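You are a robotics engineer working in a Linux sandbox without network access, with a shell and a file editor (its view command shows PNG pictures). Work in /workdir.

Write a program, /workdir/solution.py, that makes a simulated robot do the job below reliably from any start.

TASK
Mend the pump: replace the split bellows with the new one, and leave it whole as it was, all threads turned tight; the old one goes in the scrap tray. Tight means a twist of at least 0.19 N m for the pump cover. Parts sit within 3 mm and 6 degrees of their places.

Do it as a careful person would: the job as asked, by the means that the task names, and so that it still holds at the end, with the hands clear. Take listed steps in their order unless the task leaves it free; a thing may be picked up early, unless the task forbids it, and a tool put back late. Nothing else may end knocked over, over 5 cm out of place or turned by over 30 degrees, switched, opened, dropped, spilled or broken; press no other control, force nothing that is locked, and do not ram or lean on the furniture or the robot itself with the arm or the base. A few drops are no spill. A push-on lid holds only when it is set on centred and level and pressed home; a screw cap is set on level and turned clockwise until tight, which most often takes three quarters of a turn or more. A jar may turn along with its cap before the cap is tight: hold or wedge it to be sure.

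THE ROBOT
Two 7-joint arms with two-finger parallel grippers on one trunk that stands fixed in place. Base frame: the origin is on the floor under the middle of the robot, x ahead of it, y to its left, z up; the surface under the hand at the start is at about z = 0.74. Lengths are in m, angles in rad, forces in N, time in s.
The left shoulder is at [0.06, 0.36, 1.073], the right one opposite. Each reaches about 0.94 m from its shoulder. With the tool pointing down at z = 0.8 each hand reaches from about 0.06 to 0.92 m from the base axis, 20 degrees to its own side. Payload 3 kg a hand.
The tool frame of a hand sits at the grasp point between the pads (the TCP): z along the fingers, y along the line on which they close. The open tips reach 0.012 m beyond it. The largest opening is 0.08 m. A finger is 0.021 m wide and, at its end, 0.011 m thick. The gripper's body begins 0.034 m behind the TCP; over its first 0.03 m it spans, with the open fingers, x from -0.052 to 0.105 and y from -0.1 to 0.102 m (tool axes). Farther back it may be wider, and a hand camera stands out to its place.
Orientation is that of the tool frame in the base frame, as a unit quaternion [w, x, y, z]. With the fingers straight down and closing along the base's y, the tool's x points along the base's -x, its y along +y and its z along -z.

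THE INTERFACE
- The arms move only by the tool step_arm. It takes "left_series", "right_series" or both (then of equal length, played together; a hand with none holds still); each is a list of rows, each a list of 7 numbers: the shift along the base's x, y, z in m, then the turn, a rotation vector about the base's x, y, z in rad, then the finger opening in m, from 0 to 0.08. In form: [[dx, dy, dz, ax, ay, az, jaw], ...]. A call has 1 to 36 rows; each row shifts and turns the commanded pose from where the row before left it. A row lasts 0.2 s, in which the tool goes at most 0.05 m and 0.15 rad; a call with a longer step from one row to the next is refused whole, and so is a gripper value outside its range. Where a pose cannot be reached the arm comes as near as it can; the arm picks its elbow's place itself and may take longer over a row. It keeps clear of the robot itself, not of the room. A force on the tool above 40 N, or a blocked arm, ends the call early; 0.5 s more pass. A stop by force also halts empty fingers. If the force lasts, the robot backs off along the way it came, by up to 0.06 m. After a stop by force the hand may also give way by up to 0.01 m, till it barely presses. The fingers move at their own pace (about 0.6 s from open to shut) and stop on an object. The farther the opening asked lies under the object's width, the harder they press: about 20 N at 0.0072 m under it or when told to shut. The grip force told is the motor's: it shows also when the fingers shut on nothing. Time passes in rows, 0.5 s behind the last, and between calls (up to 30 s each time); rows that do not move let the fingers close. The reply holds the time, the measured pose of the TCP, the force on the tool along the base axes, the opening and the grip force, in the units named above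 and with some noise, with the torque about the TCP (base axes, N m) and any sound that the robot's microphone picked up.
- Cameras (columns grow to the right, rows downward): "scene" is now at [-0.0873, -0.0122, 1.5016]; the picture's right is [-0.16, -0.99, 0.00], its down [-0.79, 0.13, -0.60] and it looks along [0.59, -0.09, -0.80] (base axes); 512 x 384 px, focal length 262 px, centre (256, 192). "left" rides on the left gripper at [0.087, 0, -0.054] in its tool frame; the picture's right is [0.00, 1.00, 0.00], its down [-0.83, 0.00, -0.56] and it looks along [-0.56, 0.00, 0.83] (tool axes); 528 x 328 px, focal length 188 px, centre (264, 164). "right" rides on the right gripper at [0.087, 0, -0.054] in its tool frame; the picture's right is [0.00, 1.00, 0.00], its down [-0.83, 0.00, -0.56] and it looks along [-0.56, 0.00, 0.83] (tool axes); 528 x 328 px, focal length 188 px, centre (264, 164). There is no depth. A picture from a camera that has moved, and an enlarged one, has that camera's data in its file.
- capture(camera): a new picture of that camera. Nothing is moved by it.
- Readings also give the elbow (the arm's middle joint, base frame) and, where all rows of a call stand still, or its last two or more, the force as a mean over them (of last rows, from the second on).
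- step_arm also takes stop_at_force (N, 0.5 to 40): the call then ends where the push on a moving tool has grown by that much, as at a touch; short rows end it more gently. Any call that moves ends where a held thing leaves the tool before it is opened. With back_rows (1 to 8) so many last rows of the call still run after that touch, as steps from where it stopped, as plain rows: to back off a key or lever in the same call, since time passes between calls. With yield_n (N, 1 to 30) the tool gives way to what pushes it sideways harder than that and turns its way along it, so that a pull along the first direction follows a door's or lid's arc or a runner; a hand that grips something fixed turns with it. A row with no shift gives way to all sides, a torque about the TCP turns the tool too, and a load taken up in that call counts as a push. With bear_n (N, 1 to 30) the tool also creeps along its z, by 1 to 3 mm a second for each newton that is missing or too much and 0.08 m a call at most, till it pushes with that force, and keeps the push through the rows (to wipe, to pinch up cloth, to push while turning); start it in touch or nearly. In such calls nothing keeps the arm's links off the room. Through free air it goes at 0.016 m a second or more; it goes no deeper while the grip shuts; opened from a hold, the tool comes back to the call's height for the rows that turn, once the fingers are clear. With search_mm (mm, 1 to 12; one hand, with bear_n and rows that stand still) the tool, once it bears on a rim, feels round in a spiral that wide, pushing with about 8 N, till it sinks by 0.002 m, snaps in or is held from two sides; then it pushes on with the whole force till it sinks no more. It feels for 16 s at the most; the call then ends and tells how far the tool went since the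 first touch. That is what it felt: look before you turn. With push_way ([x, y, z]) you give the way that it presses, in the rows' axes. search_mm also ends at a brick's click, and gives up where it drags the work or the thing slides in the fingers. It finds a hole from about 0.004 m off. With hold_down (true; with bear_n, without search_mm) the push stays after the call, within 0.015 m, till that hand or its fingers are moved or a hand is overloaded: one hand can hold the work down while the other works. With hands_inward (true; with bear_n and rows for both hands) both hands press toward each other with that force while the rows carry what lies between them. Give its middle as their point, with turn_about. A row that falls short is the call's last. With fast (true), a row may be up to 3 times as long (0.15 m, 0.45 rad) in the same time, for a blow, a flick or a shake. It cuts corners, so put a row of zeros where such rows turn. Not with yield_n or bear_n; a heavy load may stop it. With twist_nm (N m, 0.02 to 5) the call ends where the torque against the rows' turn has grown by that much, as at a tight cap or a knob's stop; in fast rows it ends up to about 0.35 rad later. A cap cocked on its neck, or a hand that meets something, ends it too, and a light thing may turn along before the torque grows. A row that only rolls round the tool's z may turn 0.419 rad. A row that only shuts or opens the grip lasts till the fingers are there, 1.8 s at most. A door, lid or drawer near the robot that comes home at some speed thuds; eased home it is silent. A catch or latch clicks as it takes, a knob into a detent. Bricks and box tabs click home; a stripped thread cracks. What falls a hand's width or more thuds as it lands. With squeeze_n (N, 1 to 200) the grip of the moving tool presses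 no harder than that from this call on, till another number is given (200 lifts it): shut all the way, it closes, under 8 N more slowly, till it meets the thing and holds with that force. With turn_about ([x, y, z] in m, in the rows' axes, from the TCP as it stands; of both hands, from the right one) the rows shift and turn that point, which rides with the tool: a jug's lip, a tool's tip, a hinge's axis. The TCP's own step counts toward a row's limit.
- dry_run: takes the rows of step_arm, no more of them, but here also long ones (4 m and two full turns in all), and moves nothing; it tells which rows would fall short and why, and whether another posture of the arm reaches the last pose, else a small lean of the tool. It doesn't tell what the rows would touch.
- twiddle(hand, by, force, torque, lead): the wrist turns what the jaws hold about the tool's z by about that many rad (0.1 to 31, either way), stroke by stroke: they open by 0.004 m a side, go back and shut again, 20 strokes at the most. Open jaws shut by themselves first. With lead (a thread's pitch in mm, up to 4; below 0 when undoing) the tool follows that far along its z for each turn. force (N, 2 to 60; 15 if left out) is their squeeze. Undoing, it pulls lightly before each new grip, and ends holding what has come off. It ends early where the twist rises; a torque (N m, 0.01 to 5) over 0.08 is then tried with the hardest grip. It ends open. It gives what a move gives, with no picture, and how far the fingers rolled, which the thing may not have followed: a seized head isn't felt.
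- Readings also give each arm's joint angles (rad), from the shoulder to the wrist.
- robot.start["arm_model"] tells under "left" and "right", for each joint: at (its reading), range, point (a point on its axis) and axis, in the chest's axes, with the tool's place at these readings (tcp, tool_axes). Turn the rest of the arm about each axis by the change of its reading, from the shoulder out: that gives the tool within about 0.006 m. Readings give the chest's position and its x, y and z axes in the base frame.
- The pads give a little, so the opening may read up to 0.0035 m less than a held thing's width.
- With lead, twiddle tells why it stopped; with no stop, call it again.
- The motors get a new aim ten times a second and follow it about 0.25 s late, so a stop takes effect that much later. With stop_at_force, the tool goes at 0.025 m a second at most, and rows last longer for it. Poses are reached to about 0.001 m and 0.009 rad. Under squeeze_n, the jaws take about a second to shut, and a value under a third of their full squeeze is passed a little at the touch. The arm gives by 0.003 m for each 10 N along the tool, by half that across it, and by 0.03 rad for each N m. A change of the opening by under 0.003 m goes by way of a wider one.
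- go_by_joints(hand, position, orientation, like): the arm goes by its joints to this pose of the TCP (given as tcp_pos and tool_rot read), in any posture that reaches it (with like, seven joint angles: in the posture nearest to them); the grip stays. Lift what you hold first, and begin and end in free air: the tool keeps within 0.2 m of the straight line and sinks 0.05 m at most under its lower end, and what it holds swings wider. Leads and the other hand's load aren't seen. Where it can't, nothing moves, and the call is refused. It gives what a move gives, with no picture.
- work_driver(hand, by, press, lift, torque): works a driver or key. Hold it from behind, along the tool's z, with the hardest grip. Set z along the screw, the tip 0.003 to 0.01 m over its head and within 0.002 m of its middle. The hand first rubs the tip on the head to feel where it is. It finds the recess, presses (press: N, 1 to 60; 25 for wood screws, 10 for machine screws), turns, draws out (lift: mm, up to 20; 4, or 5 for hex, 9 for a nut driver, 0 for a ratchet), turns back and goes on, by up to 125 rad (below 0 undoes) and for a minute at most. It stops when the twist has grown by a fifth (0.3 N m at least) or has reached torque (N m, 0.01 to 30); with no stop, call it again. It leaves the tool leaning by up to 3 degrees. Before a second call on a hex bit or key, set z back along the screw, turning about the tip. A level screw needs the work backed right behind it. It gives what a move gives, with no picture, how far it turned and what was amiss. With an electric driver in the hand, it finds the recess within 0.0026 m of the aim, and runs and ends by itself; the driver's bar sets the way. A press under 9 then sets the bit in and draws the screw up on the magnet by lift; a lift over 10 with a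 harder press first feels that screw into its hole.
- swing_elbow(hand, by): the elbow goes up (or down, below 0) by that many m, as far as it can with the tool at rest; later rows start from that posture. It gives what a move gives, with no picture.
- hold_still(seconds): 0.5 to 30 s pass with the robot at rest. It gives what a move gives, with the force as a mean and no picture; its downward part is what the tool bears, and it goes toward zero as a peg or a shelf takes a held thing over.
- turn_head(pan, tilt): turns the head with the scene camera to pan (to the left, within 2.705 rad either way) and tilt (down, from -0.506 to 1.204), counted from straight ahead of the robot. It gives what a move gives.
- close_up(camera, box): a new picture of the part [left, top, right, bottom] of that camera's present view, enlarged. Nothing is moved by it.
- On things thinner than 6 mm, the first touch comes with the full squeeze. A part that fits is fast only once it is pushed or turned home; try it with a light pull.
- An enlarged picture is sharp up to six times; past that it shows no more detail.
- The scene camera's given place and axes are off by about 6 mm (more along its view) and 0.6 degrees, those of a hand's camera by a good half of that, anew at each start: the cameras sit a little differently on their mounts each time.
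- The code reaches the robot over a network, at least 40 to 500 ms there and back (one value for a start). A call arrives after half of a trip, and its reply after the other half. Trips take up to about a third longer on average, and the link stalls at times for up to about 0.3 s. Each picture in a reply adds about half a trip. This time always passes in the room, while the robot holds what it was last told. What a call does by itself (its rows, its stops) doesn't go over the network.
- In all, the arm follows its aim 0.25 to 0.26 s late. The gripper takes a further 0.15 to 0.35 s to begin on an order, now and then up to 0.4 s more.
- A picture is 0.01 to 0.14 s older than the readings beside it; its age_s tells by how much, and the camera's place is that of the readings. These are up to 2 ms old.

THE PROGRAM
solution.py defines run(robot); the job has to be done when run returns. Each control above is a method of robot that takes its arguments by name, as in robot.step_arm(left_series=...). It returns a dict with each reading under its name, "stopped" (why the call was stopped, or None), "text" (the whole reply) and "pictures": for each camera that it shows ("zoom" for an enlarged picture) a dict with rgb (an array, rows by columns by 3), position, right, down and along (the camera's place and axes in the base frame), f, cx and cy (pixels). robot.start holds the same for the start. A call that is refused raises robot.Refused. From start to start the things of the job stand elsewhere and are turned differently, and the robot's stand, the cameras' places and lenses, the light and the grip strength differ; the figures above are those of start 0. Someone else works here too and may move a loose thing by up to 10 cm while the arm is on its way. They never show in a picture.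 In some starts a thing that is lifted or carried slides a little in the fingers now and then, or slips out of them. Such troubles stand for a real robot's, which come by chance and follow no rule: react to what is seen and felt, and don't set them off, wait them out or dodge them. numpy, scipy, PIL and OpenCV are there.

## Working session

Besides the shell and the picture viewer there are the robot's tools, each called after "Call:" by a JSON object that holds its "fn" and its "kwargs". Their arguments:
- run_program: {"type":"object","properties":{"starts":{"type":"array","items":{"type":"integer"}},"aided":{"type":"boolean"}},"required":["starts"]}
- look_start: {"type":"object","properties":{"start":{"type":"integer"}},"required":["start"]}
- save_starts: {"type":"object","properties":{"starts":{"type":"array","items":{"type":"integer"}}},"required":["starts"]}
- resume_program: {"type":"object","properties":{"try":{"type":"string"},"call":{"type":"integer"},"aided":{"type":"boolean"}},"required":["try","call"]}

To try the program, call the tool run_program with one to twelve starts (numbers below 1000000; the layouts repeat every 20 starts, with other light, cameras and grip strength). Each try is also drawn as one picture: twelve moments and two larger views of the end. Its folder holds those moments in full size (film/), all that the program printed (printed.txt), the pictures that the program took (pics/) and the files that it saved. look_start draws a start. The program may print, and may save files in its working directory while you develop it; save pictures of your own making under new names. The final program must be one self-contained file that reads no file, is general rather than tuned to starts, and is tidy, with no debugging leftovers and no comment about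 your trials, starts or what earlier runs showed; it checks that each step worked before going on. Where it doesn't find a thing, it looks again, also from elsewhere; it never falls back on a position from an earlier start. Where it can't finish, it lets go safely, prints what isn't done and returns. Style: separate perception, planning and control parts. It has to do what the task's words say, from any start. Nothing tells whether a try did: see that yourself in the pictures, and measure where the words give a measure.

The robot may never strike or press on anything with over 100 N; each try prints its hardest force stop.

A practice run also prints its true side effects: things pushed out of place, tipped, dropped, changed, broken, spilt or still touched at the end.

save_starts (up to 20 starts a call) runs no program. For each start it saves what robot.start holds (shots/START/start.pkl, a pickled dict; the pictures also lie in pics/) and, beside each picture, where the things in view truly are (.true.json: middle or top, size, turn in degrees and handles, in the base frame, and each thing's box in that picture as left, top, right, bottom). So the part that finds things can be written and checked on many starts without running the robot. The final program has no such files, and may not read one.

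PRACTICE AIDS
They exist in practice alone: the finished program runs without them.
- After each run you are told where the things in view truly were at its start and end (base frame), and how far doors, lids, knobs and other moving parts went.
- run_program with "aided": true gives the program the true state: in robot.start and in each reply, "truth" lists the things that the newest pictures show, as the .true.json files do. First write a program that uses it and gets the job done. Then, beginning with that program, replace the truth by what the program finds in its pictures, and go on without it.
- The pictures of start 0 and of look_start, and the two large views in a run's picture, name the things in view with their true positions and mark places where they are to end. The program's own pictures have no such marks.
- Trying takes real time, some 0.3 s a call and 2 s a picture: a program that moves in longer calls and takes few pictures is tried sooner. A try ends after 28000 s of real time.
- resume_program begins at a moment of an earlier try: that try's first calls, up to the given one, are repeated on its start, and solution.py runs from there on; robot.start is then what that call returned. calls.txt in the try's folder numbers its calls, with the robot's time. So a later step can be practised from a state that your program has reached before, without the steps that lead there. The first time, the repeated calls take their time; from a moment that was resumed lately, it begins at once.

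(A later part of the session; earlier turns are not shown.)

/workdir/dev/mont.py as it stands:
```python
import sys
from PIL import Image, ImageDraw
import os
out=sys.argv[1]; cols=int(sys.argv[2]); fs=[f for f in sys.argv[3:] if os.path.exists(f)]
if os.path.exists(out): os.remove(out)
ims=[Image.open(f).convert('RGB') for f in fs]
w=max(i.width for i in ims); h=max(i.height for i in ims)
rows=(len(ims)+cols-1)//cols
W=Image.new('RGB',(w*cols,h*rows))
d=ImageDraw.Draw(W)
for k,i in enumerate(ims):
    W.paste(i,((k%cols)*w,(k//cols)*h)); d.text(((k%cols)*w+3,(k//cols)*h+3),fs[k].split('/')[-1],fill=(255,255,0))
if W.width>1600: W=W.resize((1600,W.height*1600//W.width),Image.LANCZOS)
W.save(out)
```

Call:
{"fn": "run_program", "kwargs": {"starts": [24,25,26,27,28,29,30,31,32,33]}}

```text
start 24: the program ran to its end; ended at 700 s after 426 calls; force stops 0; side effects: none; picture: runs/043_start24/film.png
truly, at the start (base frame, m): new bellows middle [0.763, 0.125, 0.763], turned 122.0 degrees; pump button middle [0.63, -0.07, 0.818], turned -90.0 degrees; pump cover middle [0.63, -0.07, 0.814], turned -90.0 degrees; scrap tray top [0.564, 0.165, 0.744], turned -114.0 degrees; scrap tray middle [0.564, 0.165, 0.755], turned -114.0 degrees; pump lid housing middle [0.62, -0.07, 0.779], turned -90.0 degrees; leaflet middle [0.976, -0.038, 0.873], turned -93.0 degrees
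truly, at the end (base frame, m): new bellows middle [0.627, -0.071, 0.778], turned 123.0 degrees; pump button middle [0.627, -0.071, 0.818], turned -91.0 degrees; pump cover middle [0.628, -0.07, 0.814], turned -24.0 degrees; split bellows middle [0.564, 0.167, 0.767], turned -90.0 degrees; scrap tray top [0.564, 0.165, 0.744], turned -114.0 degrees; spare stopper middle [0.6, -0.6, 0.755], turned 90.0 degrees; cream spares box left inner wall middle [0.607, -0.722, 0.741], turned to 0.0 degrees (shut 90.0, open 0.0); cream spares box left wall top middle [0.607, -0.754, 0.741], turned to 0.0 degrees (shut 90.0, open 0.0); cream spares box left front ear middle [0.524, -0.797, 0.741], turned to -0.0 degrees (shut 90.0, open 0.0)
truly, parts that move: cream spares box left inner wall turns from 90 (shut) to 0 (open) degrees: 0 at the start, 0 to 0 on the way, 0 at the end; cream spares box left wall top turns from 90 (shut) to 0 (open) degrees: 0 at the start, 0 to 0 on the way, 0 at the end; cream spares box left front ear turns from 90 (shut) to 0 (open) degrees: -0 at the start, -0 to -0 on the way, -0 at the end; cream spares box left back ear turns from 90 (shut) to 0 (open) degrees: 0 at the start, 0 to 0 on the way, 0 at the end; cream spares box left outer wall turns from 90 (shut) to 0 (open) degrees: -0 at the start, -0 to -0 on the way, -0 at the end; cream spares box left lid wing turns from 90 (shut) to 0 (open) degrees: 0 at the start, 0 to 0 on the way, 0 at the end
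The pump is mended.

start 25: the program ran to its end; ended at 649 s after 456 calls; force stops 0; side effects: none; picture: runs/043_start25/film.png
truly, at the start (base frame, m): new bellows middle [0.781, 0.104, 0.763], turned 33.0 degrees; pump button middle [0.53, -0.12, 0.818], turned -90.0 degrees; pump cover middle [0.53, -0.12, 0.814], turned -90.0 degrees; scrap tray top [0.537, 0.073, 0.744], turned -83.0 degrees; pump lid housing middle [0.52, -0.12, 0.779], turned -90.0 degrees; scrap tray middle [0.537, 0.073, 0.755], turned -83.0 degrees; leaflet middle [0.884, -0.209, 0.873], turned -85.0 degrees
truly, at the end (base frame, m): new bellows middle [0.53, -0.12, 0.778], turned 33.0 degrees; pump button middle [0.53, -0.12, 0.818], turned -87.0 degrees; pump cover middle [0.53, -0.121, 0.814], turned -21.0 degrees; split bellows middle [0.537, 0.074, 0.767], turned -89.0 degrees; scrap tray top [0.537, 0.073, 0.744], turned -83.0 degrees; spare stopper middle [0.5, -0.65, 0.755], turned 90.0 degrees; cream spares box left inner wall middle [0.507, -0.772, 0.741], turned to 0.0 degrees (shut 90.0, open 0.0); cream spares box left wall top middle [0.507, -0.804, 0.741], turned to 0.0 degrees (shut 90.0, open 0.0)
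truly, parts that move: cream spares box left inner wall turns from 90 (shut) to 0 (open) degrees: 0 at the start, 0 to 0 on the way, 0 at the end; cream spares box left wall top turns from 90 (shut) to 0 (open) degrees: 0 at the start, 0 to 0 on the way, 0 at the end; cream spares box left back ear turns from 90 (shut) to 0 (open) degrees: 0 at the start, 0 to 0 on the way, 0 at the end; cream spares box left outer wall turns from 90 (shut) to 0 (open) degrees: -0 at the start, -0 to -0 on the way, -0 at the end; cream spares box left lid wing turns from 90 (shut) to 0 (open) degrees: 0 at the start, 0 to 0 on the way, 0 at the end; cream spares box left front ear turns from 90 (shut) to 0 (open) degrees: -0 at the start, -0 to -0 on the way, -0 at the end
The pump is mended.

start 26: the program ran to its end; ended at 1042 s after 647 calls; force stops 0; side effects: none; picture: runs/043_start26/film.png
truly, at the start (base frame, m): new bellows middle [0.68, 0.187, 0.763], turned 58.0 degrees; pump button middle [0.53, -0.07, 0.818], turned -90.0 degrees; pump cover middle [0.53, -0.07, 0.814], turned -90.0 degrees; scrap tray top [0.462, 0.201, 0.744], turned -102.0 degrees; pump lid housing middle [0.52, -0.07, 0.779], turned -90.0 degrees; scrap tray middle [0.462, 0.201, 0.755], turned -102.0 degrees; leaflet middle [0.894, 0.025, 0.873], turned -86.0 degrees
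truly, at the end (base frame, m): new bellows middle [0.534, -0.069, 0.778], turned 64.0 degrees; pressure plate middle [0.534, -0.069, 0.792], turned -89.0 degrees; vent valve middle [0.542, -0.27, 0.754], turned -80.0 degrees; valve spring middle [0.462, -0.281, 0.75], turned -89.0 degrees; pump button middle [0.632, -0.25, 0.752], turned -89.0 degrees; pump cover middle [0.612, -0.37, 0.753], turned 65.0 degrees; split bellows middle [0.464, 0.199, 0.767], turned -90.0 degrees; scrap tray top [0.462, 0.201, 0.744], turned -102.0 degrees; spare stopper middle [0.5, -0.6, 0.755], turned 90.0 degrees; cream spares box left inner wall middle [0.507, -0.722, 0.741], turned to 0.0 degrees (shut 90.0, open 0.0); cream spares box left wall top middle [0.507, -0.754, 0.741], turned to 0.0 degrees (shut 90.0, open 0.0); scrap tray middle [0.462, 0.201, 0.755], turned -102.0 degrees; cream spares box left front ear middle [0.424, -0.797, 0.741], turned to -0.0 degrees (shut 90.0, open 0.0); cream spares box left outer wall middle [0.507, -0.787, 0.741], turned to -0.0 degrees (shut 90.0, open 0.0)
truly, parts that move: cream spares box left inner wall turns from 90 (shut) to 0 (open) degrees: 0 at the start, 0 to 0 on the way, 0 at the end; cream spares box left front ear turns from 90 (shut) to 0 (open) degrees: -0 at the start, -0 to -0 on the way, -0 at the end; cream spares box left outer wall turns from 90 (shut) to 0 (open) degrees: -0 at the start, -0 to -0 on the way, -0 at the end; cream spares box left back ear turns from 90 (shut) to 0 (open) degrees: 0 at the start, 0 to 0 on the way, 0 at the end; cream spares box left lid wing turns from 90 (shut) to 0 (open) degrees: 0 at the start, 0 to 0 on the way, 0 at the end; cream spares box left wall top turns from 90 (shut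) to 0 (open) degrees: 0 at the start, 0 to 0 on the way, 0 at the end
Once more: the left arm was stopped: stopped in row 7 (left hand): the held thing left the tool; the commanded pose is now the measured one.
Once more: the vent valve did not go in.
Once more: the vent valve did not go in.
Once more: the vent valve did not go in.
Once more: the vent valve did not go in.
Once more: the vent valve did not go in.
Once more: the vent valve did not go in.
Once more: the vent valve did not go in.
Once more: the vent valve did not go in.
Gave up: the vent valve did not go in. Not done: put the vent valve in; put the valve spring in; put the pump button in; put the pump cover in; screw the cover tight; see that the split bellows still lies in the tray.

start 27: the program ran to its end; ended at 588 s after 376 calls; force stops 0; side effects: none; picture: runs/043_start27/film.png
truly, at the start (base frame, m): new bellows middle [0.603, 0.102, 0.763], turned -53.0 degrees; pump button middle [0.48, -0.17, 0.818], turned -90.0 degrees; pump cover middle [0.48, -0.17, 0.814], turned -90.0 degrees; scrap tray top [0.394, 0.06, 0.744], turned -92.0 degrees; pump lid housing middle [0.47, -0.17, 0.779], turned -90.0 degrees; scrap tray middle [0.394, 0.06, 0.755], turned -92.0 degrees; leaflet middle [0.806, -0.072, 0.873], turned -91.0 degrees
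truly, at the end (base frame, m): new bellows middle [0.48, -0.171, 0.778], turned -54.0 degrees; pump button middle [0.48, -0.171, 0.818], turned -90.0 degrees; pump cover middle [0.48, -0.171, 0.814], turned -25.0 degrees; split bellows middle [0.39, 0.06, 0.767], turned -89.0 degrees; scrap tray top [0.394, 0.06, 0.744], turned -92.0 degrees; spare stopper middle [0.45, -0.7, 0.755], turned 90.0 degrees; pump lid housing middle [0.47, -0.171, 0.779], turned -90.0 degrees
truly, parts that move: cream spares box left inner wall turns from 90 (shut) to 0 (open) degrees: 0 at the start, 0 to 0 on the way, 0 at the end; cream spares box left back ear turns from 90 (shut) to 0 (open) degrees: 0 at the start, 0 to 0 on the way, 0 at the end; cream spares box left outer wall turns from 90 (shut) to 0 (open) degrees: -0 at the start, -0 to -0 on the way, -0 at the end; cream spares box left lid wing turns from 90 (shut) to 0 (open) degrees: 0 at the start, 0 to 0 on the way, 0 at the end; cream spares box left front ear turns from 90 (shut) to 0 (open) degrees: -0 at the start, -0 to -0 on the way, -0 at the end
The pump is mended.

start 28: the program ran to its end; ended at 840 s after 562 calls; force stops 0; side effects: none; picture: runs/043_start28/film.png
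truly, at the start (base frame, m): new bellows middle [0.622, 0.04, 0.763], turned 38.0 degrees; pump button middle [0.48, -0.12, 0.818], turned -90.0 degrees; pump cover middle [0.48, -0.12, 0.814], turned -90.0 degrees; scrap tray top [0.437, 0.109, 0.744], turned -72.0 degrees; pump lid housing middle [0.47, -0.12, 0.779], turned -90.0 degrees; scrap tray middle [0.437, 0.109, 0.755], turned -72.0 degrees; leaflet middle [0.824, -0.194, 0.873], turned -84.0 degrees; spare stopper middle [0.45, -0.65, 0.755], turned 90.0 degrees
truly, at the end (base frame, m): new bellows middle [0.48, -0.119, 0.778], turned 38.0 degrees; pressure plate middle [0.481, -0.119, 0.792], turned -87.0 degrees; vent valve middle [0.49, -0.319, 0.754], turned -81.0 degrees; valve spring middle [0.41, -0.33, 0.75], turned -89.0 degrees; pump button middle [0.58, -0.3, 0.752], turned -89.0 degrees; pump cover middle [0.559, -0.419, 0.753], turned 68.0 degrees; split bellows middle [0.436, 0.109, 0.767], turned -89.0 degrees; scrap tray top [0.437, 0.109, 0.744], turned -72.0 degrees; spare stopper middle [0.45, -0.65, 0.755], turned 90.0 degrees; cream spares box left inner wall middle [0.457, -0.772, 0.741], turned to 0.0 degrees (shut 90.0, open 0.0); cream spares box left wall top middle [0.457, -0.804, 0.741], turned to 0.0 degrees (shut 90.0, open 0.0)
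truly, parts that move: cream spares box left inner wall turns from 90 (shut) to 0 (open) degrees: 0 at the start, 0 to 0 on the way, 0 at the end; cream spares box left wall top turns from 90 (shut) to 0 (open) degrees: 0 at the start, 0 to 0 on the way, 0 at the end; cream spares box left back ear turns from 90 (shut) to 0 (open) degrees: 0 at the start, 0 to 0 on the way, 0 at the end; cream spares box left outer wall turns from 90 (shut) to 0 (open) degrees: -0 at the start, -0 to -0 on the way, -0 at the end; cream spares box left lid wing turns from 90 (shut) to 0 (open) degrees: 0 at the start, 0 to 0 on the way, 0 at the end; cream spares box left front ear turns from 90 (shut) to 0 (open) degrees: -0 at the start, -0 to -0 on the way, -0 at the end
Once more: the right arm was stopped: stopped in row 4 (right hand): the held thing left the tool; the commanded pose is now the measured one.
Once more: the vent valve did not go in.
Once more: the vent valve did not go in.
Once more: the vent valve did not go in.
Once more: the vent valve did not go in.
Once more: the vent valve did not go in.
Once more: the vent valve did not go in.
Once more: the vent valve did not go in.
Once more: the vent valve did not go in.
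Gave up: the vent valve did not go in. Not done: put the vent valve in; put the valve spring in; put the pump button in; put the pump cover in; screw the cover tight; see that the split bellows still lies in the tray.

start 29: the program ran to its end; ended at 857 s after 480 calls; force stops 0; side effects: none; picture: runs/043_start29/film.png
truly, at the start (base frame, m): new bellows middle [0.644, 0.166, 0.763], turned 109.0 degrees; pump button middle [0.53, -0.02, 0.818], turned -90.0 degrees; pump cover middle [0.53, -0.02, 0.814], turned -90.0 degrees; scrap tray top [0.482, 0.26, 0.744], turned -90.0 degrees; pump lid housing middle [0.52, -0.02, 0.779], turned -90.0 degrees; scrap tray middle [0.482, 0.26, 0.755], turned -90.0 degrees; leaflet middle [0.876, -0.017, 0.873], turned -81.0 degrees
truly, at the end (base frame, m): new bellows middle [0.53, -0.019, 0.778], turned 110.0 degrees; pump button middle [0.53, -0.019, 0.818], turned -88.0 degrees; pump cover middle [0.53, -0.019, 0.814], turned -21.0 degrees; split bellows middle [0.48, 0.26, 0.767], turned -89.0 degrees; scrap tray top [0.482, 0.26, 0.744], turned -90.0 degrees; spare stopper middle [0.5, -0.55, 0.755], turned 90.0 degrees; cream spares box left inner wall middle [0.507, -0.672, 0.741], turned to 0.0 degrees (shut 90.0, open 0.0); scrap tray middle [0.482, 0.26, 0.755], turned -90.0 degrees; cream spares box left wall top middle [0.507, -0.704, 0.741], turned to 0.0 degrees (shut 90.0, open 0.0); cream spares box left front ear middle [0.424, -0.747, 0.741], turned to -0.0 degrees (shut 90.0, open 0.0); cream spares box left outer wall middle [0.507, -0.737, 0.741], turned to -0.0 degrees (shut 90.0, open 0.0); cream spares box left back ear middle [0.589, -0.747, 0.741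], turned to 0.0 degrees (shut 90.0, open 0.0)
truly, parts that move: cream spares box left inner wall turns from 90 (shut) to 0 (open) degrees: 0 at the start, 0 to 0 on the way, 0 at the end; cream spares box left wall top turns from 90 (shut) to 0 (open) degrees: 0 at the start, 0 to 0 on the way, 0 at the end; cream spares box left front ear turns from 90 (shut) to 0 (open) degrees: -0 at the start, -0 to -0 on the way, -0 at the end; cream spares box left outer wall turns from 90 (shut) to 0 (open) degrees: -0 at the start, -0 to -0 on the way, -0 at the end; cream spares box left back ear turns from 90 (shut) to 0 (open) degrees: 0 at the start, 0 to 0 on the way, 0 at the end; cream spares box left lid wing turns from 90 (shut) to 0 (open) degrees: 0 at the start, 0 to 0 on the way, 0 at the end
Once more: the right arm was stopped: stopped in row 8 (right hand): the held thing left the tool; the commanded pose is now the measured one.
The pump is mended.

start 30: the program ran to its end; ended at 842 s after 431 calls; force stops 0; side effects: none; picture: runs/043_start30/film.png
truly, at the start (base frame, m): new bellows middle [0.745, 0.129, 0.763], turned 73.0 degrees; pump button middle [0.63, -0.07, 0.818], turned -90.0 degrees; pump cover middle [0.63, -0.07, 0.814], turned -90.0 degrees; scrap tray top [0.547, 0.102, 0.744], turned -168.0 degrees; pump lid housing middle [0.62, -0.07, 0.779], turned -90.0 degrees; scrap tray middle [0.547, 0.102, 0.755], turned -168.0 degrees
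truly, at the end (base frame, m): new bellows middle [0.629, -0.068, 0.778], turned 74.0 degrees; pump button middle [0.629, -0.069, 0.818], turned -84.0 degrees; pump cover middle [0.629, -0.07, 0.814], turned -24.0 degrees; split bellows middle [0.546, 0.101, 0.767], turned -87.0 degrees; scrap tray top [0.547, 0.102, 0.744], turned -168.0 degrees; spare stopper middle [0.6, -0.6, 0.755], turned 90.0 degrees; cream spares box left inner wall middle [0.607, -0.722, 0.741], turned to 0.0 degrees (shut 90.0, open 0.0); cream spares box left wall top middle [0.607, -0.754, 0.741], turned to 0.0 degrees (shut 90.0, open 0.0); cream spares box left front ear middle [0.524, -0.797, 0.741], turned to -0.0 degrees (shut 90.0, open 0.0)
truly, parts that move: cream spares box left inner wall turns from 90 (shut) to 0 (open) degrees: 0 at the start, 0 to 0 on the way, 0 at the end; cream spares box left wall top turns from 90 (shut) to 0 (open) degrees: 0 at the start, 0 to 0 on the way, 0 at the end; cream spares box left front ear turns from 90 (shut) to 0 (open) degrees: -0 at the start, -0 to -0 on the way, -0 at the end; cream spares box left back ear turns from 90 (shut) to 0 (open) degrees: 0 at the start, 0 to 0 on the way, 0 at the end; cream spares box left outer wall turns from 90 (shut) to 0 (open) degrees: -0 at the start, -0 to -0 on the way, -0 at the end; cream spares box left lid wing turns from 90 (shut) to 0 (open) degrees: 0 at the start, 0 to 0 on the way, 0 at the end
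The pump is mended.

start 31: the program ran to its end; ended at 591 s after 404 calls; force stops 0; side effects: none; picture: runs/043_start31/film.png
truly, at the start (base frame, m): new bellows middle [0.582, 0.073, 0.763], turned 86.0 degrees; pump button middle [0.43, -0.07, 0.818], turned -90.0 degrees; pump cover middle [0.43, -0.07, 0.814], turned -90.0 degrees; scrap tray top [0.441, 0.125, 0.744], turned -84.0 degrees; leaflet middle [0.794, -0.103, 0.873], turned -99.0 degrees; pump lid housing middle [0.42, -0.07, 0.779], turned -90.0 degrees; scrap tray middle [0.441, 0.125, 0.755], turned -84.0 degrees
truly, at the end (base frame, m): new bellows middle [0.43, -0.072, 0.778], turned 86.0 degrees; pump button middle [0.43, -0.071, 0.818], turned -85.0 degrees; pump cover middle [0.431, -0.07, 0.814], turned -25.0 degrees; split bellows middle [0.441, 0.125, 0.767], turned -88.0 degrees; scrap tray top [0.441, 0.125, 0.744], turned -84.0 degrees; spare stopper middle [0.4, -0.6, 0.755], turned 90.0 degrees; cream spares box left inner wall middle [0.407, -0.722, 0.741], turned to 0.0 degrees (shut 90.0, open 0.0); cream spares box left wall top middle [0.407, -0.754, 0.741], turned to 0.0 degrees (shut 90.0, open 0.0); cream spares box left outer wall middle [0.407, -0.787, 0.741], turned to -0.0 degrees (shut 90.0, open 0.0); cream spares box left back ear middle [0.489, -0.797, 0.741], turned to 0.0 degrees (shut 90.0, open 0.0); cream spares box left front ear middle [0.324, -0.797, 0.741], turned to -0.0 degrees (shut 90.0, open 0.0)
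truly, parts that move: cream spares box left inner wall turns from 90 (shut) to 0 (open) degrees: 0 at the start, 0 to 0 on the way, 0 at the end; cream spares box left outer wall turns from 90 (shut) to 0 (open) degrees: -0 at the start, -0 to -0 on the way, -0 at the end; cream spares box left back ear turns from 90 (shut) to 0 (open) degrees: 0 at the start, 0 to 0 on the way, 0 at the end; cream spares box left wall top turns from 90 (shut) to 0 (open) degrees: 0 at the start, 0 to 0 on the way, 0 at the end; cream spares box left front ear turns from 90 (shut) to 0 (open) degrees: -0 at the start, -0 to -0 on the way, -0 at the end; cream spares box left lid wing turns from 90 (shut) to 0 (open) degrees: 0 at the start, 0 to 0 on the way, 0 at the end
The pump is mended.

start 32: the program ran to its end; ended at 629 s after 430 calls; force stops 0; side effects: none; picture: runs/043_start32/film.png
truly, at the start (base frame, m): new bellows middle [0.628, 0.131, 0.763], turned -11.0 degrees; pump button middle [0.53, -0.12, 0.818], turned -90.0 degrees; pump cover middle [0.53, -0.12, 0.814], turned -90.0 degrees; scrap tray top [0.46, 0.112, 0.744], turned -87.0 degrees; pump lid housing middle [0.52, -0.12, 0.779], turned -90.0 degrees; scrap tray middle [0.46, 0.112, 0.755], turned -87.0 degrees; leaflet middle [0.831, -0.102, 0.873], turned -90.0 degrees; spare stopper middle [0.5, -0.65, 0.755], turned 90.0 degrees
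truly, at the end (base frame, m): new bellows middle [0.529, -0.119, 0.778], turned -9.0 degrees; pump button middle [0.529, -0.119, 0.818], turned -89.0 degrees; pump cover middle [0.529, -0.12, 0.814], turned -17.0 degrees; split bellows middle [0.46, 0.112, 0.767], turned -91.0 degrees; scrap tray top [0.46, 0.112, 0.744], turned -87.0 degrees; spare stopper middle [0.5, -0.65, 0.755], turned 90.0 degrees; cream spares box left inner wall middle [0.507, -0.772, 0.741], turned to 0.0 degrees (shut 90.0, open 0.0); cream spares box left wall top middle [0.507, -0.804, 0.741], turned to 0.0 degrees (shut 90.0, open 0.0)
truly, parts that move: cream spares box left inner wall turns from 90 (shut) to 0 (open) degrees: 0 at the start, 0 to 0 on the way, 0 at the end; cream spares box left wall top turns from 90 (shut) to 0 (open) degrees: 0 at the start, 0 to 0 on the way, 0 at the end; cream spares box left back ear turns from 90 (shut) to 0 (open) degrees: 0 at the start, 0 to 0 on the way, 0 at the end; cream spares box left outer wall turns from 90 (shut) to 0 (open) degrees: -0 at the start, -0 to -0 on the way, -0 at the end; cream spares box left lid wing turns from 90 (shut) to 0 (open) degrees: 0 at the start, 0 to 0 on the way, 0 at the end; cream spares box left front ear turns from 90 (shut) to 0 (open) degrees: -0 at the start, -0 to -0 on the way, -0 at the end
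The pump is mended.

start 33: the program ran to its end; ended at 777 s after 483 calls; force stops 0; side effects: none; picture: runs/043_start33/film.png
truly, at the start (base frame, m): new bellows middle [0.711, 0.213, 0.763], turned -61.0 degrees; pump button middle [0.63, -0.02, 0.818], turned -90.0 degrees; pump cover middle [0.63, -0.02, 0.814], turned -90.0 degrees; scrap tray top [0.523, 0.243, 0.744], turned -89.0 degrees; scrap tray middle [0.523, 0.243, 0.755], turned -89.0 degrees; pump lid housing middle [0.62, -0.02, 0.779], turned -90.0 degrees
truly, at the end (base frame, m): new bellows middle [0.63, -0.019, 0.778], turned -62.0 degrees; pump button middle [0.63, -0.018, 0.818], turned -89.0 degrees; pump cover middle [0.63, -0.019, 0.814], turned -25.0 degrees; split bellows middle [0.519, 0.243, 0.767], turned -88.0 degrees; scrap tray top [0.523, 0.243, 0.744], turned -89.0 degrees; spare stopper middle [0.6, -0.55, 0.755], turned 90.0 degrees; scrap tray middle [0.523, 0.243, 0.755], turned -89.0 degrees; cream spares box left inner wall middle [0.607, -0.672, 0.741], turned to 0.0 degrees (shut 90.0, open 0.0); cream spares box left front ear middle [0.524, -0.747, 0.741], turned to -0.0 degrees (shut 90.0, open 0.0); cream spares box left wall top middle [0.607, -0.704, 0.741], turned to 0.0 degrees (shut 90.0, open 0.0); cream spares box left outer wall middle [0.607, -0.737, 0.741], turned to -0.0 degrees (shut 90.0, open 0.0)
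truly, parts that move: cream spares box left inner wall turns from 90 (shut) to 0 (open) degrees: 0 at the start, 0 to 0 on the way, 0 at the end; cream spares box left front ear turns from 90 (shut) to 0 (open) degrees: -0 at the start, -0 to -0 on the way, -0 at the end; cream spares box left wall top turns from 90 (shut) to 0 (open) degrees: 0 at the start, 0 to 0 on the way, 0 at the end; cream spares box left outer wall turns from 90 (shut) to 0 (open) degrees: -0 at the start, -0 to -0 on the way, -0 at the end; cream spares box left back ear turns from 90 (shut) to 0 (open) degrees: 0 at the start, 0 to 0 on the way, 0 at the end; cream spares box left lid wing turns from 90 (shut) to 0 (open) degrees: 0 at the start, 0 to 0 on the way, 0 at the end
The pump is mended.
```

```bash
cd /workdir; head -3 runs/043_start28/calls.txt | cut -c1-200; grep -n -i "stopped\|left the" runs/043_start28/calls.txt | head -5 | cut -c1-200; sed -n '225,330p' runs/043_start28/calls.txt | cut -c1-110 | awk '{printf "%s %s %s | ", $1,$2,$4} END {print ""}'
```

```text
1 2.6 s step_arm
2 4.5 s step_arm
3 5.7 s turn_head
225 369.6 step_arm | 226 370.7 step_arm | 227 372.4 step_arm | 228 374.0 step_arm | 229 375.3 step_arm | 230 376.6 step_arm | 231 377.9 step_arm | 232 378.1 close_up | 233 380.4 close_up | 234 383.3 step_arm | 235 383.5 close_up | 236 385.5 step_arm | 237 385.7 close_up | 238 387.7 step_arm | 239 387.9 close_up | 240 389.9 step_arm | 241 392.0 step_arm | 242 392.2 close_up | 243 395.7 step_arm | 244 395.9 close_up | 245 397.6 step_arm | 246 399.1 step_arm | 247 400.2 step_arm | 248 402.1 step_arm | 249 403.1 step_arm | 250 404.2 step_arm | 251 406.2 step_arm | 252 407.5 step_arm | 253 408.7 step_arm | 254 410.0 step_arm | 255 410.2 close_up | 256 412.0 close_up | 257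 415.4 step_arm | 258 415.6 close_up | 259 418.0 step_arm | 260 418.2 close_up | 261 420.8 step_arm | 262 421.0 close_up | 263 423.2 step_arm | 264 425.4 step_arm | 265 427.5 step_arm | 266 427.7 close_up | 267 430.5 step_arm | 268 430.7 close_up | 269 432.4 step_arm | 270 433.9 step_arm | 271 434.9 step_arm | 272 436.0 step_arm | 273 437.1 step_arm | 274 438.8 step_arm | 275 439.6 step_arm | 276 441.0 step_arm | 277 441.2 close_up | 278 444.0 step_arm | 279 444.2 close_up | 280 444.9 close_up | 281 448.8 step_arm | 282 449.9 step_arm | 283 451.0 step_arm | 284 452.1 step_arm | 285 453.6 step_arm | 286 455.1 step_arm | 287 456.4 step_arm | 288 457.9 step_arm | 289 459.1 step_arm | 290 460.2 step_arm | 291 460.4 close_up | 292 463.4 step_arm | 293 463.6 close_up | 294 465.5 close_up | 295 468.8 step_arm | 296 468.9 close_up | 297 471.4 step_arm | 298 471.6 close_up | 299 474.4 step_arm | 300 474.5 close_up | 301 476.6 step_arm | 302 477.7 step_arm | 303 480.0 step_arm | 304 482.1 step_arm | 305 482.3 close_up | 306 485.1 step_arm | 307 485.3 close_up | 308 486.8 step_arm | 309 488.3 step_arm | 310 489.3 step_arm | 311 490.4 step_arm | 312 491.5 step_arm | 313 493.2 step_arm | 314 494.1 step_arm | 315 495.4 step_arm | 316 495.6 close_up | 317 498.4 step_arm | 318 498.6 close_up | 319 499.3 close_up | 320 503.4 step_arm | 321 504.5 step_arm | 322 505.6 step_arm | 323 506.6 step_arm | 324 507.7 step_arm | 325 508.8 step_arm | 326 510.3 step_arm | 327 511.4 step_arm | 328 512.5 step_arm | 329 513.5 step_arm | 330 515.0 step_arm | 
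```

View /workdir/runs/043_start28/film.png

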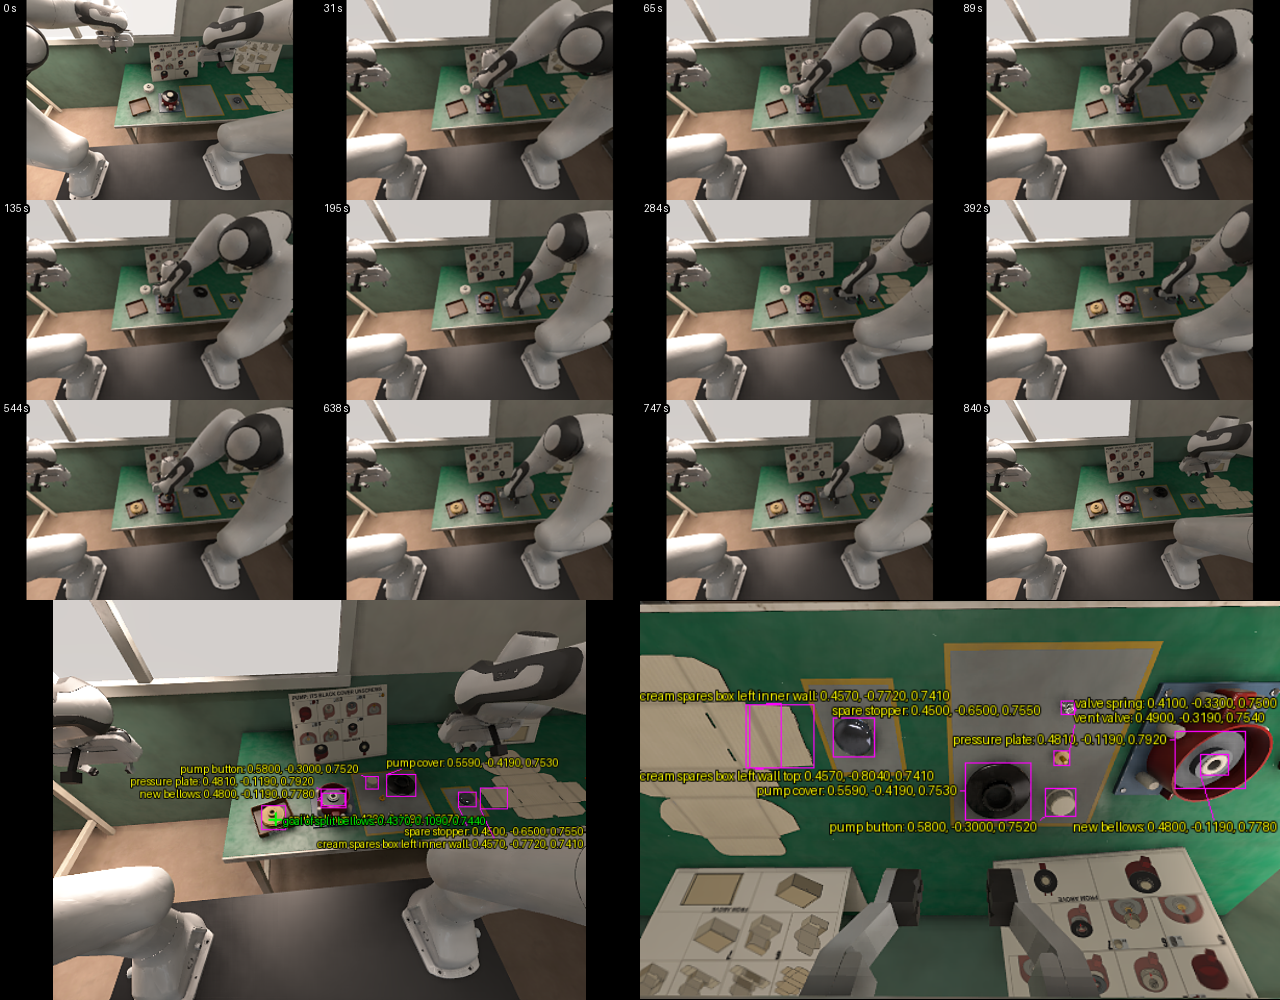

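```bash
cd /workdir; ls; ls runs 2>/dev/null | tail -20; wc -l src/*.py; cat dev/pics.py
```

```text
__pycache__
all_scene.png
dev
m1.png
m2.png
pics
r_button.png
r_cover.png
r_housing.png
r_new.png
r_plate.png
r_spring.png
r_valve.png
runs
shots
solution.py
src
start0
039_start15
040_start15
040_start16
040_start17
041_start16
041_start17
041_start18
042_start19
042_start22
042_start5
043_start24
043_start25
043_start26
043_start27
043_start28
043_start29
043_start30
043_start31
043_start32
043_start33
  282 src/a_geometry.py
   76 src/b_parts.py
  396 src/c_vision.py
  242 src/d_planning.py
  150 src/e_control.py
  513 src/f_job.py
 1659 total
"""pics.py run call [call...] : montage of the pictures taken at these calls"""
import sys,os,subprocess,glob
run=sys.argv[1] if os.path.isdir(sys.argv[1]) else 'runs/'+sys.argv[1]
calls=[l.split() for l in open(run+'/calls.txt') if l.strip() and l.split()[0].isdigit()]
shots=[(int(c[0]),c[3]) for c in calls if c[3] in('close_up','capture')]
files=[f for f in sorted(glob.glob(run+'/pics/*.png'),key=lambda f:int(os.path.basename(f).split('_')[0])) if not os.path.basename(f).startswith('000')]
assert len(files)==len(shots),(len(files),len(shots))
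m={c:f for (c,_),f in zip(shots,files)}
if __name__=='__main__':
    sel=[]
    for a in sys.argv[2:]:
        lo,hi=(map(int,a.split('-')) if '-' in a else (int(a),int(a)))
        sel+=[m[c] for c in sorted(m) if lo<=c<=hi]
    print([ (c,os.path.basename(f)) for c,f in m.items() if f in sel])
    subprocess.run(['python3','dev/mont.py','m1.png',str(min(len(sel),4 if len(sel)>6 else 3))]+sel)
```

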